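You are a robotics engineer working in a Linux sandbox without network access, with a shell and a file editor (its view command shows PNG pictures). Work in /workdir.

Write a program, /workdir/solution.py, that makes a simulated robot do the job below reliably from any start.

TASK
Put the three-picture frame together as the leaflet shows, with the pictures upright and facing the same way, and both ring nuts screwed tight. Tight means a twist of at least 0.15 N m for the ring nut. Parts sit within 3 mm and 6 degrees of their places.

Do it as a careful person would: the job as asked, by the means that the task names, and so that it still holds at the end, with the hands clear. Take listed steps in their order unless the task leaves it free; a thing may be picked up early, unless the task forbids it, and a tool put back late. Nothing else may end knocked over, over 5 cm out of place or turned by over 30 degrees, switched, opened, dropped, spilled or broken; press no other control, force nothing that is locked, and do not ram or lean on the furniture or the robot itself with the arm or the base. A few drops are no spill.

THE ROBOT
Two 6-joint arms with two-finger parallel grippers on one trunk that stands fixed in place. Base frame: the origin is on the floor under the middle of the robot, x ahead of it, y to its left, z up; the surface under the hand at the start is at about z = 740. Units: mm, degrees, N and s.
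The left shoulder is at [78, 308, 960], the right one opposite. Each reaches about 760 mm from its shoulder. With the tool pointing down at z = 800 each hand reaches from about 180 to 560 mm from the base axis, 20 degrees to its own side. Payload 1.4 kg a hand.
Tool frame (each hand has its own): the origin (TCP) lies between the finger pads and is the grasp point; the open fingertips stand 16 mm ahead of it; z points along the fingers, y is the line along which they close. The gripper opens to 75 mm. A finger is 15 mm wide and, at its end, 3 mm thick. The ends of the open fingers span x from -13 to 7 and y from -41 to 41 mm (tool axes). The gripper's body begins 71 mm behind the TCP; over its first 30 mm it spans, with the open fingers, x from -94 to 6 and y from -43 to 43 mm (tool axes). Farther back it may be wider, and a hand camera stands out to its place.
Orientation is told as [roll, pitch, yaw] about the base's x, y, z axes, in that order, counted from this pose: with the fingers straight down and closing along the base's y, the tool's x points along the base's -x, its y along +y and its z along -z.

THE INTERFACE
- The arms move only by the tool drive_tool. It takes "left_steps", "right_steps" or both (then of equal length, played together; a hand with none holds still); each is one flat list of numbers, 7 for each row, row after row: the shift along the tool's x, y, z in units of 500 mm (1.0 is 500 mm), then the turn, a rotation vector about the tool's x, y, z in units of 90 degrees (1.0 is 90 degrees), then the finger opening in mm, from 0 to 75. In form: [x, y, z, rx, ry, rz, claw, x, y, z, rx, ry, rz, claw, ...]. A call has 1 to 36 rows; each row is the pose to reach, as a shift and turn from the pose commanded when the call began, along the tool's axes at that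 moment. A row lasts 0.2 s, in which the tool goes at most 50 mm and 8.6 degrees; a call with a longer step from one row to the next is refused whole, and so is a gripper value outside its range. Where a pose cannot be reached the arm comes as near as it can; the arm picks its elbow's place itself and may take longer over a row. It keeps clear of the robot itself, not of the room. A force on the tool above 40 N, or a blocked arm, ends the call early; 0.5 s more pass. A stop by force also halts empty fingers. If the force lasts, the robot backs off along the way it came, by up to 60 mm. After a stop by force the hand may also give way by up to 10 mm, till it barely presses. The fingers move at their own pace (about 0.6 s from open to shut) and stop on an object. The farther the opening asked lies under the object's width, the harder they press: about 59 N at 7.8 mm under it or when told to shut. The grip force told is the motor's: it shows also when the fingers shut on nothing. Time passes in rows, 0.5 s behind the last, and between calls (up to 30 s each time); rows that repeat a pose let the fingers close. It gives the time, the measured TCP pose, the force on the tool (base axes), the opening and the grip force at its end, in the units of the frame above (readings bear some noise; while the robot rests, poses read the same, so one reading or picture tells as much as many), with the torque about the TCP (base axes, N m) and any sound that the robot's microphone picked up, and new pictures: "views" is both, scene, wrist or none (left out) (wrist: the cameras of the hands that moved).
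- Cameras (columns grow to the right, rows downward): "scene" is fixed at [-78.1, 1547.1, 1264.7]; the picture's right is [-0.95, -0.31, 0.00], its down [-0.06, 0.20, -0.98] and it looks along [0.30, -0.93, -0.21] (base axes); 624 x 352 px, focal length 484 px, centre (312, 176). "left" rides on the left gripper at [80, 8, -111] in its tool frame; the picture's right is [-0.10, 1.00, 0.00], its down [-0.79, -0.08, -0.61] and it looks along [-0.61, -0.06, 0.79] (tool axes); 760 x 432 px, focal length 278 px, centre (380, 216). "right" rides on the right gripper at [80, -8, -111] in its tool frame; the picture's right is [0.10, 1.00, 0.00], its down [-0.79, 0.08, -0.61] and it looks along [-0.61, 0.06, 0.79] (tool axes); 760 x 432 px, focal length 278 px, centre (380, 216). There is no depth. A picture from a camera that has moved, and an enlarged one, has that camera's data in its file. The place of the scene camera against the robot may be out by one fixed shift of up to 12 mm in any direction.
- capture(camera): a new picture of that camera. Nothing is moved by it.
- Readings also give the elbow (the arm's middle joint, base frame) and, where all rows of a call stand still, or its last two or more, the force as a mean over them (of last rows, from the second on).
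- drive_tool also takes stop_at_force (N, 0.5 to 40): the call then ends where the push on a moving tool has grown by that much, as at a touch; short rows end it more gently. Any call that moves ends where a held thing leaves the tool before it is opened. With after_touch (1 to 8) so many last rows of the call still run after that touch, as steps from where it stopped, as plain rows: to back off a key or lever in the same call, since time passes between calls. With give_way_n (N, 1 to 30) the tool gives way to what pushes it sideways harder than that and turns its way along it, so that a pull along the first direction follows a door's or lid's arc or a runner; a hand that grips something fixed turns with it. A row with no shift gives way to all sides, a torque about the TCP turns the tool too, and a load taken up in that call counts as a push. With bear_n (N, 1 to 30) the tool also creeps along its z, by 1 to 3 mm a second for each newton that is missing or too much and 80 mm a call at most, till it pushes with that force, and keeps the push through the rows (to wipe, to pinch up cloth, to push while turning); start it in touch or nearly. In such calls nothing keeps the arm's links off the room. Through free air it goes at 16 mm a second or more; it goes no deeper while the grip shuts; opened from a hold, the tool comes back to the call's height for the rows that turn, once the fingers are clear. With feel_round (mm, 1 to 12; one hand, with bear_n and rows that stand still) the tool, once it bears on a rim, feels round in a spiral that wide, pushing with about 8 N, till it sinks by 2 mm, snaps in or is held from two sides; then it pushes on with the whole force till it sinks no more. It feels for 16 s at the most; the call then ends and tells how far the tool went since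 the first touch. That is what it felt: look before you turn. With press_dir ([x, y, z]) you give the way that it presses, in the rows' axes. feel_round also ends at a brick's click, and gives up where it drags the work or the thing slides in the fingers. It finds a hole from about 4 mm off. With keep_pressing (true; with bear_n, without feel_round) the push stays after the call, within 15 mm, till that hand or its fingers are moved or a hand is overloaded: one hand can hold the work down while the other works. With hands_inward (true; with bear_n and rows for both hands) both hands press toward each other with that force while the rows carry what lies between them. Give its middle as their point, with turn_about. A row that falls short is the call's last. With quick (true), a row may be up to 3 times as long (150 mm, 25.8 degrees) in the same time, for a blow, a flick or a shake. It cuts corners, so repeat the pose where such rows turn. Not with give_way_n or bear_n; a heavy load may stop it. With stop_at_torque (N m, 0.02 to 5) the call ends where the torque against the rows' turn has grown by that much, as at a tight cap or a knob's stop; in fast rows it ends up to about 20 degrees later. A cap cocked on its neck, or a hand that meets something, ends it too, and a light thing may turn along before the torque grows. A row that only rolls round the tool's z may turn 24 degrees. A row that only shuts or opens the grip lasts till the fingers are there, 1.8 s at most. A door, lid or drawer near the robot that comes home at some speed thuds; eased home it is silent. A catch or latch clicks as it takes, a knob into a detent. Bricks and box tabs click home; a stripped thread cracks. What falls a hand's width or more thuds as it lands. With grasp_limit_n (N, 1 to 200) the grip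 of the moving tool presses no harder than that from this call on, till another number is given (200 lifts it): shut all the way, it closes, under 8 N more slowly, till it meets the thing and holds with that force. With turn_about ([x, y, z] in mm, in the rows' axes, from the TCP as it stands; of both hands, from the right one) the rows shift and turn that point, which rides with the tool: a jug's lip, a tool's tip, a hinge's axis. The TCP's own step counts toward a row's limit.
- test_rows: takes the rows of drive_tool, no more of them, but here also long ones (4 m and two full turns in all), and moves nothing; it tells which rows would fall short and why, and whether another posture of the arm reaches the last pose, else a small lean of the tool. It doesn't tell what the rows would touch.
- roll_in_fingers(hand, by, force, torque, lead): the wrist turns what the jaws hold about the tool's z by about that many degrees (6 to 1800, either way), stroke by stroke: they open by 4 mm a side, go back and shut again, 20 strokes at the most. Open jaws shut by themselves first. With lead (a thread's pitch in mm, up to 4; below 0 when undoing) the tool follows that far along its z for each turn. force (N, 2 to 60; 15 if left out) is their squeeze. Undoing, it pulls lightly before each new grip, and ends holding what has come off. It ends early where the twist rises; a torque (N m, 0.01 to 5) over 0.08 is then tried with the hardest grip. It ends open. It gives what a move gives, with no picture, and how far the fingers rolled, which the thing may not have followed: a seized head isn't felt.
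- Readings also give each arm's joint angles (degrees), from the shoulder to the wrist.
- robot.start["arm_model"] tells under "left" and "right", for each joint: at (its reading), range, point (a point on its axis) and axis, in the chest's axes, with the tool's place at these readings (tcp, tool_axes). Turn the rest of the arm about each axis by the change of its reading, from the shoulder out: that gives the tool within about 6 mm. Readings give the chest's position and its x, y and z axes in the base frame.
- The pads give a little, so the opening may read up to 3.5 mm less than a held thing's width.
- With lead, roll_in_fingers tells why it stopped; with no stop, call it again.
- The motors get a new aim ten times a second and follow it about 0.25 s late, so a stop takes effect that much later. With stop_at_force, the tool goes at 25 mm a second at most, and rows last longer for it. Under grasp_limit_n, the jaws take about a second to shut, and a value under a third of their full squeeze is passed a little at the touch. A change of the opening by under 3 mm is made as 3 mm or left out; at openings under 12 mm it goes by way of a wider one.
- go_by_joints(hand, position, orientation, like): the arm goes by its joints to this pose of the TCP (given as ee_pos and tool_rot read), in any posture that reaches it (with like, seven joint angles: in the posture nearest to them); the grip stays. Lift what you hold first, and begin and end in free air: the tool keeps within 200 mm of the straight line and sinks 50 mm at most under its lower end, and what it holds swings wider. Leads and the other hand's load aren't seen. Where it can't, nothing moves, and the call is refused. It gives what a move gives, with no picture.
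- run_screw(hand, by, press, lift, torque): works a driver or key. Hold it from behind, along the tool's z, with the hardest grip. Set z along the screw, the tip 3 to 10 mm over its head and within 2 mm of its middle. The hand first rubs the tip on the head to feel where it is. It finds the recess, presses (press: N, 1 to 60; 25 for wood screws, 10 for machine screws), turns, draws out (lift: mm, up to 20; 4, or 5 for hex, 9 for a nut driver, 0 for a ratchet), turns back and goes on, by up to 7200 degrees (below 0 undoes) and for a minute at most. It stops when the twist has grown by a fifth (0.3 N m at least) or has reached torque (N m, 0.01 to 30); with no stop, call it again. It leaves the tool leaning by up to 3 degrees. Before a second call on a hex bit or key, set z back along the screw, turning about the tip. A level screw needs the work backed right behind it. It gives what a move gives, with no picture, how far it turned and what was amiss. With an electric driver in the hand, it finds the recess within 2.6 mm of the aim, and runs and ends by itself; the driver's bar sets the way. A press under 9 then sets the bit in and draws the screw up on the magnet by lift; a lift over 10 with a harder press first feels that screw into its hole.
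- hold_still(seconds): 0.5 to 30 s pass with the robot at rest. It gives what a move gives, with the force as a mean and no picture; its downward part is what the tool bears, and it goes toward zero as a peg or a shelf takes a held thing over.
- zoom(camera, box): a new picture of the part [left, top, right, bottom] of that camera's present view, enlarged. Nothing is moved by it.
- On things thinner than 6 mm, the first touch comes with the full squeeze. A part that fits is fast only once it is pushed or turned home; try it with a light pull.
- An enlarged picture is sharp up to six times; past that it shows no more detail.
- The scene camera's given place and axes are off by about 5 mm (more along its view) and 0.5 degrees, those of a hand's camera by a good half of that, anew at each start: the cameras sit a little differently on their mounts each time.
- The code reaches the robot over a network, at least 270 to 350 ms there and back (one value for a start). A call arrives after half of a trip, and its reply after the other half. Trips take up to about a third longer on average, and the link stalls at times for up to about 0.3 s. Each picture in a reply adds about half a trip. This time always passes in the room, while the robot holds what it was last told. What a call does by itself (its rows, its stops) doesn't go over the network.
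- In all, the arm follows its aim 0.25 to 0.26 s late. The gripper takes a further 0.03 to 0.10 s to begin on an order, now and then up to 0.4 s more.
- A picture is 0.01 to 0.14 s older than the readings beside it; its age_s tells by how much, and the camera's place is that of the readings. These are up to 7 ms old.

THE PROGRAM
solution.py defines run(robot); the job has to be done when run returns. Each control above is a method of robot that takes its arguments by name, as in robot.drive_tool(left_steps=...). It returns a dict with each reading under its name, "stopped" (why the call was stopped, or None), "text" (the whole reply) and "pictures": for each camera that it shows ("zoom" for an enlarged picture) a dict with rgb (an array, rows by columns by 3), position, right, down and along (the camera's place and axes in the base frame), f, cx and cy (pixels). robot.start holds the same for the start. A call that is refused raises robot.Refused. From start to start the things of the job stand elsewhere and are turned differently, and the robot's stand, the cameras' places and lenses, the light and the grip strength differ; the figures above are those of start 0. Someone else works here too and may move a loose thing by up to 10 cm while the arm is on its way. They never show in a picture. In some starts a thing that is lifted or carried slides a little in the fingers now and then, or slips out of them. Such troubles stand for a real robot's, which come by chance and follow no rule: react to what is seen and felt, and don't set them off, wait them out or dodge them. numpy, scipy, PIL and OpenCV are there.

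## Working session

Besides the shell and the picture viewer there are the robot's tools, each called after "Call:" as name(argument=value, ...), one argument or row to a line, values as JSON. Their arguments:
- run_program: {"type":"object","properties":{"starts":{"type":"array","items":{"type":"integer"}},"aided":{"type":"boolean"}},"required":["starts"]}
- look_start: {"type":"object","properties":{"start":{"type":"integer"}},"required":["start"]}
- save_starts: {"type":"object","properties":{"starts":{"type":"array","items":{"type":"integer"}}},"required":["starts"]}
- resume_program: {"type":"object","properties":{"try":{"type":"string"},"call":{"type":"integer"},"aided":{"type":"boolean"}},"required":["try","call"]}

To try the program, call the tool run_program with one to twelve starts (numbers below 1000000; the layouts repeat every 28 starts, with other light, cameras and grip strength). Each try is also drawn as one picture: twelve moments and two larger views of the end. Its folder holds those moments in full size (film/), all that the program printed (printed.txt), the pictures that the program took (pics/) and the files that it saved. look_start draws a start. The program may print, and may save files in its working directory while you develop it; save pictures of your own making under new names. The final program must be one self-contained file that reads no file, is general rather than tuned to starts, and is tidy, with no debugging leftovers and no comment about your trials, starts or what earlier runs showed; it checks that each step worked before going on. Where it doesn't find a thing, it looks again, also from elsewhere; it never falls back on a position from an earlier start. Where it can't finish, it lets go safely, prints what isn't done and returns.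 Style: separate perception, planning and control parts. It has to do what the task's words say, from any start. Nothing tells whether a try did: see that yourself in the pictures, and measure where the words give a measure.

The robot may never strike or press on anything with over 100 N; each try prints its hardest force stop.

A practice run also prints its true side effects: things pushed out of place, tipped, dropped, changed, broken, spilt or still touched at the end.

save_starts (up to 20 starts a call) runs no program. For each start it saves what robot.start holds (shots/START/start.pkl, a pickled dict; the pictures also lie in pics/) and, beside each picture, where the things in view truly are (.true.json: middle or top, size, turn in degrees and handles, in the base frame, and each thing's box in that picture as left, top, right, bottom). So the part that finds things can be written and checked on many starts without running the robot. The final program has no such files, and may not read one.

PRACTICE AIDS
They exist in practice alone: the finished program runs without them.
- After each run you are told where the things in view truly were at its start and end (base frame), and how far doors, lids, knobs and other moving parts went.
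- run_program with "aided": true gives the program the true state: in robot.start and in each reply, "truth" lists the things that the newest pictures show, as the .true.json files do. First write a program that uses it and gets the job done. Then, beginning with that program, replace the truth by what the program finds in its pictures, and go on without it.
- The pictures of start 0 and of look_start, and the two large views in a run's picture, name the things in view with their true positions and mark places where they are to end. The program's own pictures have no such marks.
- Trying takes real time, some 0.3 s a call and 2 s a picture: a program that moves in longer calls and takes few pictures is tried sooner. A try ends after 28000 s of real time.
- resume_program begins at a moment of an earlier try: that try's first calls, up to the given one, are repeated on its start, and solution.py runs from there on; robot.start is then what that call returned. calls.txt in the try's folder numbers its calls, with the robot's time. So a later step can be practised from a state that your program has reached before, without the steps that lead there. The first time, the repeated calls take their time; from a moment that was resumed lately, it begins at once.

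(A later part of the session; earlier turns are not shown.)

```bash
cd /workdir && cat src/p90_job.py src/p99_run.py
```

```text
# ======================================================================================================================
# The job
# ======================================================================================================================

PICTURE_PLACES = {"flower": 81.1, "elephant": 0.0, "fish": -81.1}
HOLDER_PLAY = spread(0.35, 0.5, 0.05, 0.03, 0.2, 0.1)
TURNING_FORCE = 30
TIGHT_READING = 0.45


class Assembly(Surveyor):
    """The steps of the leaflet."""

    def __init__(self, robot):
        super().__init__(robot)
        self.foot, self.holder, self.standing, self.nuts, self.pictures = None, None, {}, {}, dict(PICTURE_PLACES)

    def steps(self):
        """What is to be done, in order. The first nut waits just over the head rail, so that it does not lever the
        rail's other end up."""
        return [("finding the parts", self.take_stock),
                *[(f"post {k + 1}", partial(self.set_post, SOCKETS[socket])) for k, socket in enumerate((1, 0, 2, 3))],
                *[(f"picture {k + 1}", self.set_card) for k in range(3)],
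                ("the head rail", self.set_head),
                ("putting on the right ring nut", partial(self.set_nut, -ROD)),
                ("running down the right ring nut", partial(self.screw, -ROD, False)),
                ("putting on the left ring nut", partial(self.set_nut, ROD)),
                ("tightening the left ring nut", partial(self.screw, ROD, True)),
                ("tightening the right ring nut", partial(self.screw, -ROD, True))]

    def attempt(self, step):
        """Does a step, and starts it again after trouble; tells whether it was done."""
        for count in range(5):
            try:
                if count:
                    self.recover(keep=count % 2)
                step()
                return True
            except Trouble as trouble:
                print(f"Trouble: {trouble}.")
                note('TROUBLE c%d' % CALLS[0], trouble); on_trouble(self)
        return False

    def recover(self, keep):
        """Brings the hands clear and the map up to date. With `keep`, what is still in the fingers stays there."""
        thing = self.held()
        if thing and thing.carrier.opening < self.move.grip.width - 9:
            self.world.remove(thing)
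            thing = None
        for hand in self.hands:
            if not thing or thing.carrier is not hand:
                self.arms[hand].set_jaws(np.clip(hand.opening + 15, 40, WIDEST) if self.arms[hand].jaws < 20 else self.arms[hand].jaws, grasp_limit_n=200)
            self.world.jolted(hand)
            self.draw_clear(hand)
        if thing and (keep or self.caught(thing)):
            return self.check_hold(thing)
        if thing:
            self.put_away(thing)
        for hand in self.hands:
            self.park(hand)
            self.world.distrust(hand)
        if self.foot:
            self.survey()

    def put_away(self, thing):
        """Puts a held thing down on a free spot, or else where it was taken."""
        hand, grip = thing.carrier, self.move.grip._replace(tool=inv(thing.place))
        spots = self.spots(thing, LYING if tilt_of(self.home) > 45 else np.eye(4)) if thing.kind in (POST, NUT) else []
        costs = [self.planner.effort(hand, spot, [grip], [thing])[0] for spot in spots]
        self.put_down(thing, [*spots, self.home][np.argmin([*costs, 3.0])], grip.opening)

    def leave(self):
        """Lets go of everything and takes the hands out of the way."""
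        for _ in range(2):
            try:
                thing = self.held()
                for hand in self.hands:
                    if self.arms[hand].jaws < 20 and not (thing and thing.carrier is hand):
                        self.arms[hand].set_jaws(60)
                    self.draw_clear(hand)
                if thing and self.caught(thing):
                    self.let_go(thing, self.move.grip.opening)
                elif thing:
                    self.put_away(thing)
                for hand in self.hands:
                    self.park(hand)
                return
            except Trouble as trouble:
                print(f"Trouble: {trouble}.")

    def part(self, kind):
        """The loose things of a kind; only the one in the fingers if there is one."""
        things = self.loose(kind)
        if not things:
            raise Trouble(f"no {kind.name} is to be seen")
        return [thing for thing in things if thing.carrier] or things

    def take_stock(self):
        for hand in self.hands:
            self.park(hand)
            self.calibrate(hand)
        self.survey()
        if not self.every(FOOT):
            raise Trouble("the foot rail is not to be seen")
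        foot = self.every(FOOT)[0]
        for hand in self.hands:
            for slant in (0.7, 0.1):
                side = SENSE[hand.side]
                self.go(hand, self.planner.viewpoint(hand, foot.pose[:3, 3] - (0, 60 * side, 0), 260, np.array([0.5, slant * side, -1])))
                self.eyes[hand].fit(self.eyes[hand].shoot(), foot)
            self.park(hand)
        self.foot, self.holder = foot, self.every(HOLDER)[0]
        self.world.hand_over(self.holder, None)
        self.world.put(foot, np.eye(4), HOLDER_PLAY, self.holder)
        report(self)

    def spots(self, thing, rest=np.eye(4)):
        """Free places, near the holder and in the trays, where a thing may be put down to take it anew."""
        places = [self.foot.pose @ shift(x, y, TABLE - RAIL_TOP) for x, y in ((-105, -70), (-105, 0), (-105, 70), (110, 0))]
        places += [tray.pose @ shift(x, y, 5) for tray in self.every(TRAY) if tray.pose[1, 3] > 0 for x, y in ((20, 5), (110, 5))]
        along, step = (range(-140, 141, 35), 180) if thing.kind is HEAD else ((0,), 45)
        free = self.planner.clearance(stack(places), lattice(0, along, 36, 32), [thing]) > 0
        return [place @ turn(2, yaw) @ rest for place in stack(places)[free] for yaw in range(0, 360, step)]

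    def bumped(self, hand):
        """After a touch on the frame, which has some play in its holder."""
        self.world.jolted(hand)
        self.world.put(self.foot, np.eye(4), HOLDER_PLAY, self.holder)

    def watch(self, thing, frames, others, sights=()):
        """Sets up two views of the place on the frame where a held thing is to go in: the holding hand's and one
        across it, or else the free hand's along two sights. Returns two ways to look from them: at the thing
        in the fingers, and at the thing let go."""
        hand, watcher = thing.carrier, self.other(thing.carrier)
        frames = [apply(self.foot.pose, corners_of(box)) for box in frames]
        point, lookouts = np.mean(frames, (0, 1)), [] if sights else [Lookout(hand, None)]
        across = unit(np.cross(point - hand.camera[:3, 3], EZ))
        for wanted in sights or [np.array([across, -across]) - 0.4 * EZ]:
            with suppress(Trouble):
                joints = self.planner.viewpoint(watcher, point, 270 if sights else 230, np.array(wanted), 18)
                self.go(watcher, joints)
                lookouts.append(Lookout(watcher, joints))
                note('  view', unit(point - hand.camera[:3, 3]), point - watcher.camera[:3, 3], 'q', hand.joints)
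                shot = self.eyes[watcher].shoot()
                for body in others:
                    self.eyes[watcher].fit(shot, body)
        shot = self.eyes[hand].shoot()
        for body in others:
            self.eyes[hand].fit(shot, body)
        return (partial(self.check_hold, thing, *others, lookouts=lookouts, frames=frames),
                partial(self.look_from, lookouts, frames, thing, *others))

    def set_post(self, y):
        """Tips a post so that a corner dips into the socket, slides that into the socket's corner, and rights it."""
        foot, outer = self.foot, abs(y) > 100
        grips = post_grips(outer)
        hovering = stack([np.eye(4), shift(z=20) @ turn(1, -6), shift(z=20) @ turn(1, 6)])
        seats = [foot.pose @ shift(0, y, -SOCKET_DEPTH) @ hovering @ turn(2, yaw) for yaw in (0, 180)]
        loose = self.part(POST)
        costs = [self.planner.next_move(post, grips, seats, (), self.shunned).cost for post in loose]
        post = loose[np.argmin(np.minimum(costs, 2) + [np.linalg.norm(post.pose[:3, 3] - seats[0][0, :3, 3]) / 1000 for post in loose])]
        move = self.fetch(post, grips, seats, self.spots(post))
        hand, facing = move.hand, turn(2, 0 if (inv(foot.pose) @ move.place)[0, 0] > 0 else 180)
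        seat = shift(0, y, -SOCKET_DEPTH) @ facing
        side = -np.sign(y) if outer else SENSE[hand.side]
        corner = np.array([10, 9 * side, 0])

        def tipped(dx, dy, height, tilt=6):
            return shift(dx, y + side * dy, height) @ pose(corner) @ turn(1, tilt) @ turn(0, -side * tilt) @ pose(-corner) @ facing

        def press(*stroke):
            self.lower(post, foot, [tipped(*step) for step in stroke], apply(facing, corner))
            note('    corner', stroke[-1], corner_at(), offset(foot.pose @ seat, post.pose)[3:], np.array(LOG[-1]['F']))

        def corner_at():
            return (apply(inv(foot.pose) @ post.pose @ facing, corner) - corner - (0, y, 0)) * (1, side, 1)

        self.carry(post, foot.pose @ shift(z=28) @ tipped(-3, -3, 0))
        look, _ = self.watch(post, [((-12, y - 25, -10), (12, y + 25, 75))], [foot])
        for _ in range(5):
            self.peck(post, foot, tipped(-3, -3, 0), apply(facing, [corner]), look, (1.3, 1.3), 4)
            push = np.full(2, 2.0)
            for _ in range(3):
                press((*push, corner_at()[2] - 2.5))
                if corner_at()[2] < -3.5 or corner_at()[:2].max() > 3.5 or corner_at()[:2].min() > -0.3:
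                    break
                push += 3 * (corner_at()[:2] < -0.3)
            if corner_at()[:2].max() < 3.5:
                press((*push, -8, 3))
                press((*push / 2, -12, 0), (0, 0, -13, 0))
            self.bumped(hand)
            look()
            note('  seen', offset(foot.pose @ seat, post.pose))
            if offset(foot.pose @ seat, post.pose)[2] < 3.5:
                break
            self.arms[hand].glide(shift(z=22) @ hand.pose, pace=8, learn=0)
        else:
            raise Trouble("the post does not go into its socket")
        self.let_go(post, 29 if outer and move.grip.width < 19 else move.grip.opening, foot)
        self.look(hand, post, foot)
        note('POST', y, offset(foot.pose @ seat, post.pose), truth_of('grooved post', post.pose[:3, 3] + (0, 0, 43)))
        self.world.put(post, seat, spread(0.25, 0.25, 0.1, 0.1, 0.1, 1.0), foot)
        self.standing[y] = post

    def sway(self, post):
        """Posts stand loosely in their sockets; one that is touched may lean."""
        upright = next(shift(0, y, -SOCKET_DEPTH) for y, other in self.standing.items() if other is post)
        self.world.put(post, upright @ turn(2, 0 if post.place[0, 0] > 0 else 180), spread(0.25, 0.25, 0.1, 2.5, 2.5, 1.0), self.foot)

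    def set_card(self):
        """Sets the nearest picture where the leaflet has it."""
        card = min(self.part(CARD), key=lambda card: card.pose[0, 3])
        name = min(self.pictures, key=lambda name: abs(wrap(card.hue - ART_HUES[name])))
        foot, top, y = self.foot, 86 - SOCKET_DEPTH, self.pictures[name]
        posts = [self.standing[s] for s in SOCKETS if abs(s - y) < 45]
        move = self.fetch(card, card_grips(), [foot.pose @ shift(0, y, np.array([32, top + 12]))])
        hand, corners = move.hand, np.array([(0, -35, 0), (0, 35, 0)], float)

        def in_grooves():
            for post in posts:
                self.sway(post)
            look()
            gaps = []
            for post in posts:
                edge = apply(inv(post.pose) @ card.pose, [(0, 35 * np.sign(post.place[1, 3] - y), z) for z in (0, 70)])
                gaps.append(edge[0] + (edge[1] - edge[0]) * (86 - edge[0, 2]) / (edge[1, 2] - edge[0, 2]))
                gaps[-1][2] = edge[0, 2] - 86
            note('  grooves', *gaps, *[offset(foot.pose, p.pose @ turn(2, 0 if p.place[0, 0] > 0 else 180))[3:5] for p in posts])
            return np.all(np.abs(gaps)[:, :2] < (2.5, 8.2)) and np.max(np.array(gaps)[:, 2]) < -1.5

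        self.carry(card, foot.pose @ shift(0, y, top + 24))
        look, _ = self.watch(card, [((-10, y - 50, top - 30), (10, y + 50, top + 70))], [foot, *posts])
        for _ in range(8):
            look()
            a, b = (apply(inv(foot.pose) @ post.pose, (0, 0, 86)) for post in posts)
            mouth = shift(*(a + b)[:2] / 2, top) @ turn(2, np.degrees(np.arctan2(a[0] - b[0], b[1] - a[1])))
            note('  mouth', a, b)
            self.peck(card, foot, mouth, corners, look, (0.5, 0.4), 4.5)
            if in_grooves():
                self.lower(card, foot, [shift(0, y, top - 16)])
                if in_grooves():
                    break
            self.lower(card, foot, [shift(0, y, top + 20)], pace=8)
        else:
            raise Trouble("the picture does not go into the grooves")
        self.arms[hand].glide(foot.pose @ shift(0, y, 33) @ inv(card.place), pace=5, learn=0)
        note('card in', offset(foot.pose @ shift(0, y, 0), card.pose))
        del self.pictures[name]
        self.let_go(card, move.grip.opening, foot)
        self.world.put(card, shift(0, y, 0), spread(0.6, 0.6, 3, 0.3, 0.5, 0.7), foot)
        for post in posts:
            self.sway(post)
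        self.look(hand, card, foot, *posts)
        note('CARD', y, offset(foot.pose @ shift(0, y, 0), card.pose), *[offset(foot.pose, p.pose @ turn(2, 0 if p.place[0, 0] > 0 else 180))[3:5] for p in posts])

    def set_head(self):
        foot, head = self.foot, self.part(HEAD)[0]
        move = self.fetch(head, head_grips(), [foot.pose @ shift(z=np.array([70, 120])) @ turn(2, yaw) for yaw in (0, 180)], self.spots(head))
        hand, facing = move.hand, turn(2, 0 if (inv(foot.pose) @ move.place)[0, 0] > 0 else 180)
        side, holes = -SENSE[hand.side], np.array([(0, -ROD, 0), (0, ROD, 0)])

        def heights():
            self.bumped(hand)
            look()
            note('  ends', *(apply(inv(foot.pose) @ head.pose @ facing, holes) - holes))
            return apply(inv(foot.pose) @ head.pose, holes)[:, 2]

        self.carry(head, foot.pose @ shift(z=ROD_TOP + 25) @ facing)
        self.check_hold(head, foot)
        look, look_after = self.watch(head, [((-17, y - 25, 0), (17, y + 25, 125)) for y in (-125, 125)], [foot],
                                      [(1, 0.7 * side, -0.5), (-0.35, side, -0.6)])
        self.world.loosen(head, spread(0, 12, 0, 0, 0, 0))
        look()
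        for _ in range(6):
            self.peck(head, foot, shift(z=ROD_TOP) @ facing, holes, look, (0.9, 0.7), 9)
            if heights().max() < ROD_TOP - 4:
                break
            self.lower(head, foot, [shift(z=ROD_TOP + 20) @ facing], pace=8)
        else:
            raise Trouble("the head rail does not go onto the rods")
        for dx, dy in ((0, 0), (-2, 0), (2, 0), (0, 3), (0, -3), (-2, 3), (-2, -3), (2, 3), (2, -3)):
            self.lower(head, foot, [shift(dx, dy, z) @ facing for z in (82, 65)])
            if heights().max() < 72.5:
                break
        else:
            raise Trouble("the head rail does not go onto the posts")
        self.let_go(head, move.grip.opening, foot)
        look_after()
        note('  ends after', *(apply(inv(foot.pose) @ head.pose @ facing, holes) - holes))
        self.world.put(head, shift(z=HEAD_SEAT) @ facing, spread(0.6, 0.6, 0.15, 0.04, 0.3, 0.2), foot)

    def set_nut(self, y):
        """Slips a nut over the tip of a rod, as far as the thread, where it stays by itself."""
        nut = min(self.part(NUT), key=lambda nut: nut.pose[0, 3])
        if nut.carrier is None:
            nut = self.inspect(nut)
        foot, top, lying = self.foot, shift(0, y, ROD_TOP), tilt_of(nut.pose) > 45
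        goals = [foot.pose @ top @ shift(z=np.array([-5, 12])) @ turn(2, yaw) for yaw in range(0, 360, 20)]
        move = self.fetch(nut, lying_nut_grips() if lying else standing_nut_grips(), goals, self.spots(nut, LYING if lying else np.eye(4)))
        hand, mouth = move.hand, shift(z=5) @ inv(foot.pose) @ move.place

        def sunk():
            self.bumped(hand)
            look()
            note('  nut at', offset(foot.pose @ mouth, nut.pose))
            miss = (inv(foot.pose @ top) @ nut.pose)[:3, 3]
            return np.hypot(*miss[:2]), -miss[2]

        self.carry(nut, foot.pose @ shift(z=25) @ mouth)
        look, look_after = self.watch(nut, [((-12, y - 18, 55), (12, y + 18, 140))], [foot, *self.every(HEAD)])
        for _ in range(6):
            rate = self.peck(nut, foot, mouth, np.zeros((1, 3)), look, (0.6, 0.6), 5)
            aside, depth = sunk()
            for _ in range(3):
                if depth < 3.8 and aside < 1 + 0.6 * depth:
                    self.arms[hand].dip(3.5 * rate)
                    aside, depth = sunk()
            if aside < 3.5 and depth > 3.0:
                break
            self.lower(nut, foot, [shift(z=16) @ mouth])
        else:
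            raise Trouble("the ring nut does not go onto the rod")
        self.let_go(nut, move.grip.opening, foot)
        self.world.put(nut, shift(0, y, THREAD_START) @ turn(2, yaw_of(nut.place)), spread(0.2, 0.2, 1, 2, 2, 10), foot)
        if not any(look_after()):
            self.world.remove(nut)
            raise Trouble("the ring nut has not stayed on the rod")
        self.nuts[y] = nut
        note('NUT ON', nut.place[:3, 3], truth_of('ring nut', nut.pose[:3, 3]))

    def best_swing(self, nut):
        """The hand, the grip and the yaws, clockwise, of the longest easy stroke about a nut's axis."""
        axis, yaws, options = pose(nut.pose[:3, 3]), np.arange(270.0, -271, -5), []
        for hand, lean in itertools.product(self.hands, (10, 15, 20, 25, 30, 35)):
            tools = shift(z=np.array([3.0, -8]))[:, None] @ axis @ turn(2, yaws) @ turning_grip(0, lean).tool
            easy = yaws[strain(hand.joints_for(tools)).max(0) < 0.4]
            for run in np.split(easy, np.flatnonzero(np.diff(easy) < -5) + 1):
                options.append((min(len(run) * 5, 185) - 2.5 * lean, hand, turning_grip(0, lean), run[max(0, len(run) - 37) // 2:][:37]))
        return max(options, key=lambda option: option[0])[1:]

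    def screw(self, y, tighten):
        """Runs a nut down stroke by stroke, till it is just over the head rail or, with `tighten`, till it is tight."""
        foot, nut = self.foot, self.nuts[y]
        hand, grip, yaws = self.best_swing(nut)
        arm, eye = self.arms[hand], self.eyes[hand]
        note('swing', hand.side, yaws[0], yaws[-1], 180 - tilt_of(grip.tool))

        def tools(yaws):
            return foot.pose @ shift(0, y, nut.place[2, 3]) @ turn(2, yaws) @ grip.tool

        def swing(yaws, learn=0.0):
            return arm.follow(hand.joints_for(tools(yaws)), learn)[hand.side + "_moment"][2]

        def look(turned=0.0):
            shot = eye.shoot(apply(foot.pose, lattice((-12, 12), (y - 20, y + 20), (70, 130))))
            for body in (foot, *self.every(HEAD)):
                eye.fit(shot, body)
            place, supports = shift(0, y, nut.place[2, 3] + turned * THREAD_PITCH / 360) @ turn(2, yaw_of(nut.place) + turned), {}
            for slip, give in itertools.product((0, 45, -45, 90), (0.4, 2.0)):
                if max(supports.values(), default=0) < 0.7:
                    self.world.put(nut, place @ turn(2, slip), spread(0.25, 0.25, give, 0.7, 0.7, 18), foot)
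                    fit = eye.trial(shot, nut)
                    supports[slip, give] = fit.support * fit.found
            slip, give = max(supports, key=supports.get)
            self.world.put(nut, place @ turn(2, slip), spread(0.25, 0.25, give, 0.7, 0.7, 18), foot)
            if not eye.fit(shot, nut).found:
                raise Trouble("the ring nut is not seen on its rod")
            note('  nut z %.2f' % nut.place[2, 3], 'slip %.0f' % yaw_of(inv(place) @ nut.place), len(supports), truth_of('ring nut', nut.pose[:3, 3]), truth_of('head rail', nut.pose[:3, 3]))
            return wrap(yaw_of(inv(place) @ nut.place), 180)

        def stroke(free):
            """Turns the nut through the first `free` yaws, and to tighten it on by small steps.
            Returns the number of yaws gone through and the highest twist read."""
            done, twist = 1, 0.0
            arm.set_jaws(0, grasp_limit_n=200 if tighten and free < len(yaws) else TURNING_FORCE)
            while done < (len(yaws) if tighten else free) and twist < TIGHT_READING and hand.opening > 12:
                try:
                    twist = max(twist, swing(yaws[done:max(free, done + 2)]))
                    done = min(max(free, done + 2), len(yaws))
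                    note('    twist', yaws[done - 1], twist, hand.opening)
                except Trouble:
                    done = max(np.abs(hand.joints_for(tools(yaws), loosely=True) - hand.joints).max(1).argmin(), done) + 1
            arm.set_jaws(grip.opening)
            self.bumped(hand)
            return done, twist

        self.park(self.other(hand))
        arm.set_jaws(grip.opening, 1)
        middle = len(yaws) // 2
        self.go(hand, hand.joints_for(tools(yaws[middle]) @ shift(z=-45)))
        for back in (15, 0):
            look()
            arm.glide(tools(yaws[middle]) @ shift(z=-back), learn=0.7)
        swing(yaws[middle::-1], 0.4)
        look()
        done = 1
        for _ in range(45):
            free = np.count_nonzero(yaws >= yaws[0] - (nut.place[2, 3] - HEAD_TOP - 0.8) / THREAD_PITCH * 360)
            if free < 8 and not tighten:
                break
            if done > 1:
                swing(yaws[done - 1::-1], 0.4)
            done, twist = stroke(free)
            slip = look(yaws[done - 1] - yaws[0])
            if nut.place[2, 3] < HEAD_TOP + 1.5 and (twist >= TIGHT_READING or twist >= 0.75 * TIGHT_READING and abs(slip) > 25):
                break
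        else:
            raise Trouble("the ring nut does not run down its rod")
        swing(np.linspace(yaws[done - 1], yaws[middle], abs(done - 1 - middle) + 1))
        arm.glide(tools(yaws[middle]) @ shift(z=-45), pace=10, learn=0)
        arm.set_jaws(grip.opening, 1, grasp_limit_n=200)
def run(robot):
    job = Assembly(robot)
    steps = job.steps()
    while steps and job.attempt(steps[0][1]):
        step_done(job, steps[0][0])
        steps.pop(0)
    job.leave()
    print("Not done: " + "; ".join(name for name, _ in steps) + "." if steps else "The frame is put together.")
```

```bash
cd /workdir && cat src/p50_map.py src/p85_survey.py src/p40_spot.py
```

```text
# ======================================================================================================================
# Perception: one Kalman filter over the errors of both arms and the poses of all things
# ======================================================================================================================

class Hand:
    """Where a tool truly is: its arm's readings, put right by what has been learned of that arm.

    The errors are a nudge of each joint's seat, the joints' sag under the arm's weight, their backlash, a nudge of
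    the tool that holds only near the present posture, and a nudge of the camera on its mount.
    """
    SEATS, SAG, BACKLASH, DRIFT, MOUNT = slice(0, 36), slice(36, 42), slice(42, 48), slice(48, 54), slice(54, 60)
    USUAL_TORQUES = np.array([0, 9, 5.5, 0.4, 0, 0])
    DRIFT_DOUBT = spread([0.8] * 3, [0.2] * 3)
    DOUBT = block_diag(spread(9, 3, 4, 0.6, 0.6, 0.8), spread(0.5, 0.4, 0.5, 0.3, 1.0, 0.2), spread(0.5, 0.4, 1.0, 0.2, 0.8, 0.25),
                       spread(0.5, 0.4, 2.4, 0.1, 2.0, 0.1), spread(1.3, 0.4, 0.5, 1.4, 0.25, 0.1), spread(1.3, 1.8, 4.0, 0.25, 0.1, 1.7),
                       spread(0.01, 0.04, 0.4, 0.4, 0.5, 0.01), spread(0.04, 0.03, 0.03, 0.02, 0.04, 0.03),
                       DRIFT_DOUBT, spread([2.6] * 3, [0.25] * 3))

    def __init__(self, side):
        self.side, self.block = side, None
        self.errors = np.zeros(len(self.DOUBT))
        self.errors[self.BACKLASH] = 0.13, 0.03, 0.0, 0.0, 0.06, 0.03
        self.reading, self.play, self.opening = None, np.zeros(6), WIDEST

    @property
    def joints(self):
        return self.reading + self.errors[self.BACKLASH] * self.play

    def links(self, q):
        sag = self.errors[self.SAG] * (weight_torques(self.side, q) - self.USUAL_TORQUES)
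        return links(self.side, q + sag, pose(JOINT_PLACES) @ nudge(self.errors[self.SEATS].reshape(6, 6)))

    def tool_at(self, q):
        return self.links(q)[..., 6, :, :] @ nudge(self.errors[self.DRIFT])

    def joints_for(self, T, loosely=False):
        """The joint angles that truly put the tool at T; NaN where it cannot be reached, unless `loosely`."""
        q = joints_for(self.side, T, loosely=True)
        for last in (False, False, True):
            q = joints_for(self.side, tool_at(self.side, q) @ inv(self.tool_at(q)) @ T, loosely or not last)
        return q

    @property
    def pose(self):
        return self.tool_at(self.joints)

    @property
    def mount(self):
        return camera_mount(self.side) @ nudge(self.errors[self.MOUNT])

    @property
    def camera(self):
        return self.pose @ self.mount

    def jacobian(self, size):
        poses, J = self.links(self.joints), joint_jacobian(self.side, self.joints)
        seats = [adjoint(inv(poses[6]) @ joint @ inv(rotation)) for joint, rotation in zip(poses, joint_turns(self.side, self.joints))]
        load = weight_torques(self.side, self.joints) - self.USUAL_TORQUES
        H = np.zeros((6, size))
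        H[:, self.block] = np.hstack(seats + [J * load, J * self.play, np.eye(6), np.zeros((6, 6))])
        return H

    def camera_jacobian(self, size):
        H = adjoint(inv(self.mount)) @ self.jacobian(size)
        H[:, self.block][:, self.MOUNT] = np.eye(6)
        return H

    def correct(self, step):
        self.errors += step


class Thing:
    """A thing of some kind, at a place on its carrier: a hand, another thing, or None for the table."""

    def __init__(self, kind, place, carrier=None):
        self.kind, self.place, self.carrier, self.block = kind, place, carrier, None

    @property
    def pose(self):
        return self.place if self.carrier is None else self.carrier.pose @ self.place

    def jacobian(self, size):
        H = np.zeros((6, size)) if self.carrier is None else adjoint(inv(self.place)) @ self.carrier.jacobian(size)
        H[:, self.block] = np.eye(6)
        return H

    def correct(self, step):
        self.place = self.place @ nudge(step)


class Map:
    """The two hands, the things, and the joint covariance of all that is unknown about them."""

    def __init__(self):
        self.P, self.things = np.zeros((0, 0)), []
        self.hands = {side: Hand(side) for side in SENSE}
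        for hand in self.hands.values():
            self._enter(hand, Hand.DOUBT)

    def _enter(self, body, doubt):
        body.block = slice(len(self.P), len(self.P) + len(doubt))
        self.P = block_diag(self.P, doubt)

    def add(self, kind, place, doubt, carrier=None):
        thing = Thing(kind, place, carrier)
        self._enter(thing, doubt)
        self.things.append(thing)
        return thing

    def remove(self, thing):
        """Takes a thing off the map, with all that rides on it."""
        for rider in [rider for rider in self.things if rider.carrier is thing]:
            self.remove(rider)
        self.things.remove(thing)
        self.P = np.delete(np.delete(self.P, thing.block, 0), thing.block, 1)
        for other in self.things:
            if other.block.start > thing.block.start:
                other.block = slice(other.block.start - 6, other.block.stop - 6)

    def put(self, thing, place, doubt, carrier=None):
        """Forgets what was known of a thing's place and starts from this one."""
        thing.place, thing.carrier = place, carrier
        self.P[thing.block], self.P[:, thing.block] = 0, 0
        self.P[thing.block, thing.block] = doubt

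    def hand_over(self, thing, carrier):
        """Lets a thing ride on another carrier from now on, where it is."""
        place, H = (thing.pose, thing.jacobian(len(self.P))) if carrier is None else self.relative(thing, carrier)[:2]
        self.P[thing.block] = H @ self.P
        self.P[:, thing.block] = self.P @ H.T
        thing.place, thing.carrier = place, carrier

    def loosen(self, thing, doubt):
        self.P[thing.block, thing.block] += doubt

    def moved(self, hand, degrees):
        """The error that was local to a hand's posture fades as the arm leaves that posture."""
        keep = np.exp(-degrees / 30)
        drift = slice(hand.block.start + Hand.DRIFT.start, hand.block.start + Hand.DRIFT.stop)
        hand.errors[Hand.DRIFT] *= keep
        self.P[drift] *= keep
        self.P[:, drift] *= keep
        self.P[drift, drift] += (1 - keep ** 2) * Hand.DRIFT_DOUBT

    def jolted(self, hand):
        """A hand that bears on something lies a little elsewhere than its joints tell."""
        self.P[hand.block, hand.block][Hand.DRIFT, Hand.DRIFT] += Hand.DRIFT_DOUBT

    def distrust(self, hand):
        """Leaves room to unlearn what false fits may have taught about an arm."""
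        self.P[hand.block, hand.block][Hand.SEATS, Hand.SEATS] += 0.03 * Hand.DOUBT[Hand.SEATS, Hand.SEATS]

    def _correct(self, step):
        for body in [*self.hands.values(), *self.things]:
            body.correct(step[body.block])

    def _update(self, H, gain, pull):
        """A Kalman step in information form: `pull` is the measurement times its information `gain`.
        Returns the matrix that turned the pull into the correction."""
        lever = self.P @ H.T @ np.linalg.inv(np.eye(len(H)) + gain @ H @ self.P @ H.T)
        self.P = self.P - lever @ gain @ H @ self.P
        self.P = (self.P + self.P.T) / 2
        self._correct(lever @ pull)
        return lever

    def relative(self, body, base):
        """A body's pose on another body, the rows that tie its nudge to the state, and its covariance."""
        place = inv(base.pose) @ body.pose
        H = body.jacobian(len(self.P)) - adjoint(inv(place)) @ base.jacobian(len(self.P))
        return place, H, H @ self.P @ H.T

    def expect(self, body, hand):
        """The same for a body's pose in a hand's camera."""
        seen = inv(hand.camera) @ body.pose
        H = body.jacobian(len(self.P)) - adjoint(inv(seen)) @ hand.camera_jacobian(len(self.P))
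        return seen, H, H @ self.P @ H.T + 1e-6 * np.eye(6)

    def saw(self, body, hand, fit, error):
        """Takes in a fit that was made with the present expectation as its prior, and whose shape has this error.

        From afar the size of a thing tells little of its distance. Like pictures err alike, so a fit counts for
        little where the map knows better already. A second step makes up for the curvature of a large correction.
        """
        seen, H, doubt = self.expect(body, hand)
        ray = inv(seen)[:3, 3]
        if np.linalg.norm(ray) > 280:
            error = error + np.pad(np.outer(unit(ray), unit(ray)), (0, 3)) * (2.5 * (np.linalg.norm(ray) - 280) / body.kind.size) ** 2
        temper = np.linalg.inv(10 * np.eye(6) + fit.information @ error)
        news = np.linalg.matrix_power(temper @ fit.information @ doubt, 2)
        temper = (np.eye(6) - np.linalg.inv(np.eye(6) + news)) @ temper
        gain, pull = temper @ fit.information, temper @ (fit.information + np.linalg.inv(doubt)) @ offset(seen, fit.seen)
        lever = self._update(H, gain, pull)
        self._correct(lever @ gain @ offset(inv(hand.camera) @ body.pose, seen @ nudge(H @ lever @ pull)))

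    def glimpsed(self, thing, hand, place, mm, degrees):
        """Takes in that a thing shows in the direction, and with the yaw, that it would have at this place."""
        seen, H, _ = self.expect(thing, hand)
        ray, up = unit(inv(seen)[:3, 3]), thing.pose[2, :3]
        gain = block_diag((np.eye(3) - np.outer(ray, ray)) / mm ** 2, np.outer(up, up) / degrees ** 2)
        self._update(H, gain, gain @ offset(thing.pose, place))

    def memory(self):
        return self.P.copy(), [hand.errors.copy() for hand in self.hands.values()], [thing.place for thing in self.things]

    def recall(self, memory):
        """Takes back all that was learned since the memory was made."""
        self.P = memory[0].copy()
        for hand, errors in zip(self.hands.values(), memory[1]):
            hand.errors = errors.copy()
        for thing, place in zip(self.things, memory[2]):
            thing.place = place

    def rests(self, thing, point, height, sigma, base=None):
        """Takes in that a point of a thing is at this height, over the floor or over another thing's origin."""
        place, H = (thing.pose, thing.jacobian(len(self.P))) if base is None else self.relative(thing, base)[:2]
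        row = np.r_[place[2, :3], np.radians(np.cross(point, place[2, :3]))][None] @ H
        self._update(row, np.eye(1) / sigma ** 2, np.array([height - apply(place, point)[2]]) / sigma ** 2)

    def blockers(self, hand, but=None):
        """What may hide something from a hand's camera."""
        back = inv(hand.camera)
        found = [(back @ other.pose, gripper_boxes(other.opening), 0.7 if other is hand else 4.0)
                 for other in self.hands.values() if other is not but]
        return found + [(back @ thing.pose, thing.kind.screen, 0.5) for thing in self.things if thing is not but]


# ======================================================================================================================
# Control: taking stock of the table
# ======================================================================================================================

class Surveyor(Worker):
    """Looks over the table, from one outlook after another, till all things of the job are on the map."""
    STOCK = {FOOT: 1, LEAFLET: 1, HEAD: 1, POST: 4, CARD: 3, TRAY: 2, NUT: 2}
    # For the left hand, and mirrored for the right one: the TCP's place, its forward lean and its yaw.
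    OUTLOOKS = (((330, 90, 1010, 18, -10), (300, 340, 1020, 12, 0), (350, 280, 1000, 28, 0)),
                ((420, 200, 960, 15, -20), (280, 430, 980, 25, -15), (430, 300, 960, 20, 0)),
                ((270, 200, 990, 0, 0), (360, 20, 980, 10, -25), (300, 480, 1000, 10, 20), (400, 420, 980, 30, 10)))

    def __init__(self, robot):
        super().__init__(robot)
        self.strayed = set()

    def every(self, kind):
        return [thing for thing in self.world.things if thing.kind is kind]

    def missing(self):
        return [kind for kind, count in self.STOCK.items() if len(self.every(kind)) < count]

    def loose(self, kind):
        """The things of a kind that are not yet part of the frame."""
        return [thing for thing in self.every(kind) if not isinstance(thing.carrier, Thing)]

    def survey(self):
        """Forgets what stands on the table, apart from the frame, and finds it anew."""
        for thing in [thing for thing in self.world.things if thing.carrier is None and thing.kind not in (FOOT, HOLDER)]:
            self.world.remove(thing)
        self.shunned, self.strayed = self.shunned[-6:], set(self.hands)
        for outlooks in self.OUTLOOKS:
            for hand in self.hands:
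                for x, y, z, lean, yaw in outlooks:
                    if self.missing() or outlooks is self.OUTLOOKS[0]:
                        side = -SENSE[hand.side]
                        self.go(hand, joints_for(hand.side, shift(x, side * y, z) @ turn(2, side * yaw) @ turn(1, -lean) @ FINGERS_DOWN))
                        self.scan(hand)
                self.park(hand)
        self.strayed.clear()
        for thing in [thing for thing in self.world.things if thing.kind in (POST, CARD, HEAD) and thing.carrier is None]:
            self.world.rests(thing, (0, 0, 0), self.floor_under(thing), 0.5)
        for tray in self.every(TRAY):
            for y in (-40, 50) * bool(tray.pose[1, 3] > 0):
                self.world.add(PEG, turn(2, 180 * (tray.pose[0, 0] < 0)) @ shift(70, y, 5), 1e-4 * np.eye(6), tray)

    def floor_under(self, thing):
        return TABLE + 5 * any(np.all(np.abs(apply(inv(tray.pose), thing.pose[:3, 3])[:2]) < (160, 100)) for tray in self.every(TRAY))

    def inspect(self, thing):
        """Finds a small thing anew from close by, along with what is around it."""
        point = apply(thing.pose, thing.kind.middle)
        hand = self.left if point[1] > 0 else self.right
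        self.park(self.other(hand))
        self.world.remove(thing)
        for wanted in ((0.5, 0, -1), (0.4, 0.7, -1), (0.4, -0.7, -1)):
            self.go(hand, self.planner.viewpoint(hand, point, 260, np.array(wanted), 50))
            self.scan(hand)
            if thing.kind not in self.missing():
                return self.every(thing.kind)[-1]
        raise Trouble(f"the {thing.kind.name} is not where it was")

    def scan(self, hand):
        """Checks the large things that are known in the hand's whole picture, and looks for the missing ones.
        The foot rail comes first, since all else is placed against it."""
        shot = self.eyes[hand].shoot()
        overview, kinds = Overview(shot, hand.camera), [FOOT, HEAD, POST, TRAY, LEAFLET]
        if hand in self.strayed:
            if not (self.orient(hand, overview) if self.every(FOOT) else self.seek(hand, overview, FOOT)):
                return
            self.strayed.remove(hand)
            kinds.remove(FOOT)
        for thing in [thing for kind in kinds for thing in self.every(kind) if kind is not POST or thing.carrier is None]:
            if np.linalg.norm(thing.pose[:3, 3] - hand.camera[:3, 3]) < Overview.RANGE:
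                self.eyes[hand].fit(shot, thing)
        for kind in self.missing():
            self.seek(hand, overview, kind)

    def orient(self, hand, overview):
        """Ties a hand to the foot rail, though either of them may be far from where the map has it."""
        eye, foot, clue, memory = self.eyes[hand], self.every(FOOT)[0], CLUES[FOOT], self.world.memory()

        def trial(ground):
            self.world.recall(memory)
            if ground is not None:
                if foot.carrier:
                    self.world.loosen(foot.carrier, spread(60, 60, 0, 0, 0, 15))
                self.world.glimpsed(foot, hand, ground @ clue.rests[0], 1.3 * clue.step, clue.spin)
            fit = eye.trial(overview.shot, foot)
            note('ORIENT', hand.side, ground is not None and ground[:2, 3], fit.support, fit.pieces, fit.found)
            return fit.support * fit.found * (fit.pieces >= clue.pieces) - 0.04 * (ground is not None)

        grounds, scores = [None], [trial(None)]
        while len(grounds) < 4 and max(scores) < 0.75:
            self.world.recall(memory)
            ground = overview.guess(clue, hand.camera, self.world.blockers(hand)[:2], grounds[1:])
            if ground is None:
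                break
            grounds.append(ground)
            scores.append(trial(ground))
        if max(scores) < 0.6:
            self.world.recall(memory)
            return False
        trial(grounds[np.argmax(scores)])
        return eye.fit(overview.shot, foot).found

    def seek(self, hand, overview, kind):
        """Looks closely at the likely places for things of a kind; tells whether all of them are known then."""
        tried = []
        while kind in self.missing() and len(tried) < 8:
            ground = self.guess(hand, overview, kind, tried)
            if ground is None:
                break
            tried.append(ground)
            self.discover(hand, kind, ground)
        return kind not in self.missing()

    def guess(self, hand, overview, kind, tried):
        """The likeliest place for a thing that is neither tried nor taken by a known thing."""
        back = inv(hand.camera)
        blockers = self.world.blockers(hand)[:2] + [(back @ thing.pose, thing.kind.bounds, 3.0) for thing in self.world.things if thing.kind is not TRAY]
        taken = tried + [thing.pose for thing in self.every(kind) if kind is TRAY]
        return overview.guess(CLUES[kind], hand.camera, blockers, taken)

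    def suppose(self, hand, kind, ground, rest):
        """Puts a thing on the map as it was glimpsed, with the holder, collar or stand that it comes in."""
        clue, lever = CLUES[kind], adjoint(inv(rest))
        thing = self.world.add(kind, ground @ rest, lever @ spread(1000, 1000, clue.give, clue.sway, clue.sway, 300) @ lever.T)
        self.world.glimpsed(thing, hand, thing.pose, 1.3 * clue.step, clue.spin)
        if kind in SUPPORTS:
            self.world.add(SUPPORTS[kind], np.eye(4), 1e-4 * np.eye(6), thing)
        return thing

    def discover(self, hand, kind, ground):
        """Looks closely at a place where a thing may be, and keeps the thing on the map if its outline is there."""
        eye, clue, fits = self.eyes[hand], CLUES[kind], []
        shot = eye.shoot(np.concatenate([apply(ground @ rest, corners_of(box)) for rest in clue.rests for box in kind.bounds]), 12)
        for rest in clue.rests:
            thing = self.suppose(hand, kind, ground, rest)
            fits.append(eye.trial(shot, thing))
            self.world.remove(thing)
        fit, rest = max(zip(fits, clue.rests), key=lambda pair: pair[0].found * pair[0].support * pair[0].pieces / (pair[0].pieces + 10))
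        note_discovery(hand, kind, shot, ground, fit, fits, hand.camera @ fit.seen @ inv(rest), self.world.blockers(hand))
        if fit.found and fit.support > clue.support and fit.pieces >= clue.pieces:
            turned = yaw_of(inv(ground) @ hand.camera @ fit.seen @ inv(rest))
            thing = self.suppose(hand, kind, ground @ turn(2, turned), rest)
            self.world.saw(thing, hand, fit, kind.shape.error)
            if kind is CARD:
                thing.hue = art_hue(shot, fit.seen)


# ======================================================================================================================
# Perception: spotting things anywhere on the table by their colours
# ======================================================================================================================

@dataclass
class Clue:
    """How a kind of thing is spotted. Points and poses are given from the ground under the thing's middle."""
    colour: str             # shows at the points `inner`
    inner: np.ndarray
    against: str            # does not show at the points `outer`
    outer: np.ndarray
    rests: list             # the poses that the thing may have
    least: float            # the score that a place needs
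    support: float = 0.65   # the share of the outline that then has to be found there
    pieces: int = 15        # and the number of its pieces that have to show
    view: float = 0.85      # the share of the points that has to be in view
    step: float = 3         # places are tried on a grid of this size, at these yaws, from `nearest` mm ahead on
    yaws: range = range(1)
    nearest: float = 220
    level: float = TABLE + 4
    give: float = 2.5       # how far the level, the tilt and the yaw may be off
    sway: float = 0.4
    spin: float = 3.0


def rail_points(height):
    along = np.linspace(-144, 144, 19)
    return ("walnut", lattice((-10, 10), along, height),
            "walnut", np.r_[lattice((-34, 34), along[::3], height), lattice((-8, 0, 8), (-170, -160, 160, 170), height)])


def tray_rim(out):
    return np.r_[lattice((-165 - out, 165 + out), np.linspace(-90, 90, 6), 8), lattice(np.linspace(-140, 140, 8), (-105 - out, 105 + out), 8)]


CLUES = {
    FOOT: Clue(*rail_points(RAIL_TOP - TABLE), [shift(z=RAIL_TOP - TABLE)], 0.7, view=0.7, step=7, yaws=range(-24, 25, 3),
               level=TABLE, give=0.3, sway=0.1),
    HEAD: Clue(*rail_points(14), [shift(y=y) for y in range(-60, 61, 20)], 0.7, support=0.8, step=7, yaws=range(0, 180, 4)),
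    TRAY: Clue("pale", tray_rim(-12), "pale", tray_rim(15), [np.eye(4)], 0.65, view=0.7, step=10, yaws=range(-90, 90, 5),
               level=TABLE, give=0.5, sway=0.2),
    LEAFLET: Clue("pale", np.r_[lattice(-90, np.linspace(-195, 195, 9), 10), lattice(-71, np.linspace(-195, 195, 9), 50)],
                  "pale", np.r_[lattice(-110, np.linspace(-195, 195, 9), 0), lattice(-90, (-250, -230, 230, 250), (10, 30))],
                  [np.eye(4)], 0.6, pieces=13, view=0.6, step=10, yaws=range(-24, 25, 4), nearest=600, level=TABLE, give=1.0, sway=1.0),
    POST: Clue("teal", lattice((-5, 5), (-5, 5), np.linspace(20, 82, 5)), "teal", lattice(0, 0, (-12, -6, 108, 116)),
               [turn(2, yaw) for yaw in range(0, 180, 45)], 0.75, spin=15),
    CARD: Clue("art", lattice(0, np.linspace(-16, 16, 5), np.linspace(26, 46, 4)),
               "tinged", np.r_[lattice(0, (-32, 32), (22, 50, 66)), lattice(0, (-15, 0, 15), 66)],
               [turn(2, yaw) for yaw in (-25, 0, 25)], 0.2, view=0.99, spin=10),
    NUT: Clue("brass", lattice((-8, -3, 3, 8), (-8, -3, 3, 8), 9), "brass", ring_of(circle(30, 10), 9),
              [turn(2, yaw) @ shift(x=-14) @ LYING for yaw in range(0, 360, 40)] + [turn(2, yaw) for yaw in range(0, 180, 45)],
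              0.25, pieces=32, view=0.75, sway=7, spin=15),
}
ART_HUES = {"flower": 10.0, "elephant": 55.0, "fish": -130.0}


def chroma(rgb):
    """How red (against green) and how yellow (against blue) colours are, whatever their brightness."""
    return -np.diff(np.log(rgb + 8), axis=-1)


class Overview:
    """A whole picture, with its colours told against the table's own."""
    RANGE = 580

    def __init__(self, shot, camera):
        self.shot, tones = shot, np.dstack([chroma(shot.smooth), np.log(shot.smooth.mean(2) + 8)])
        pixels = shot.project(apply(inv(camera), lattice(np.arange(280, 640, 10), np.arange(-520, 521, 10), TABLE)))
        samples = shot.lookup(tones, pixels[shot.inside(pixels)])
        wood = np.median(samples[np.argsort(samples[:, :2].sum(1))][int(0.6 * len(samples)):int(0.85 * len(samples))], 0)
        red, yellow, light = np.moveaxis(tones - wood, -1, 0)
        around = cv2.medianBlur(np.clip(128 + 100 * yellow, 0, 255).astype(np.uint8), 41) / 100 - 1.28
        self.colours = {"walnut": np.maximum((red - 0.04) / 0.1, np.minimum((-light - 0.12) / 0.15, (red + 0.14) / 0.06)),
                        "pale": (-red - 0.04) / 0.06, "teal": (-red - 0.3) / 0.15,
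                        "art": np.maximum(red - 0.12, -yellow - 0.42) / 0.15, "tinged": np.minimum((red + 0.08) / 0.15, 0.6),
                        "brass": (yellow - around - 0.04) / 0.35}

    def open_view(self, blockers):
        """Which pixels show none of the blockers."""
        columns, rows = (np.arange(1.5, size, 4) for size in self.shot.size)
        shut = hidden(2000 * self.shot.rays(lattice(rows, columns)[:, ::-1]), blockers).reshape(len(rows), -1)
        return cv2.resize(np.uint8(~shut), self.shot.rgb.shape[1::-1], interpolation=cv2.INTER_NEAREST)

    def guess(self, clue, camera, blockers, taken):
        """The likeliest place on the ground for a thing, away from the places `taken`; None if there is none."""
        shot, spots = self.shot, lattice(np.arange(clue.nearest, 900, clue.step), np.arange(-650, 650, clue.step), clue.level)
        spots = spots[np.linalg.norm(spots - camera[:3, 3], axis=1) < self.RANGE + np.ptp(clue.inner[:, 1]) / 2]
        for place in taken:
            spots = spots[np.linalg.norm((spots - place[:3, 3])[:, :2], axis=1) > 12 + 0.5 * np.ptp(clue.inner[:, :2], axis=0).max()]
        free = self.open_view(blockers)
        colours = [np.float32(np.clip(self.colours[name], 0, 1) * free) for name in (clue.colour, clue.against)]
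        best, least = None, clue.least
        for yaw in clue.yaws:
            sums = []
            for points, colour in zip((clue.inner, clue.outer), colours):
                pixels = shot.project(apply(inv(camera), spots)[:, None] + apply(turn(2, yaw), points) @ camera[:3, :3])
                inside = shot.inside(pixels)
                sums.append([(shot.lookup(image, pixels) * inside).mean(1) for image in (colour, free)])
            (inner, seen), (outer, seen_around) = sums
            scores = (inner / np.maximum(seen, 0.1) - outer / np.maximum(seen_around, 0.3)) * np.sqrt(seen) * (seen + seen_around > 2 * clue.view)
            if len(scores) and scores.max() > least:
                best, least = pose(spots[scores.argmax()]) @ turn(2, yaw), scores.max()
        SCORE[0] = least
        return best


def art_hue(shot, seen):
    """The hue, in degrees, of what is painted on a picture that stands at the pose `seen` in the camera."""
    tones = chroma(shot.lookup(shot.smooth, shot.project(apply(seen, lattice(-2.5, np.arange(-31, 32), np.arange(20, 67))))))
    tones -= np.median(tones[np.argsort(np.linalg.norm(tones, axis=1))[:len(tones) // 3]], 0)
    painted = tones[np.argsort(-np.linalg.norm(tones, axis=1))[:len(tones) // 5]]
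    return np.degrees(np.arctan2(*np.median(painted, 0)[::-1]))
```

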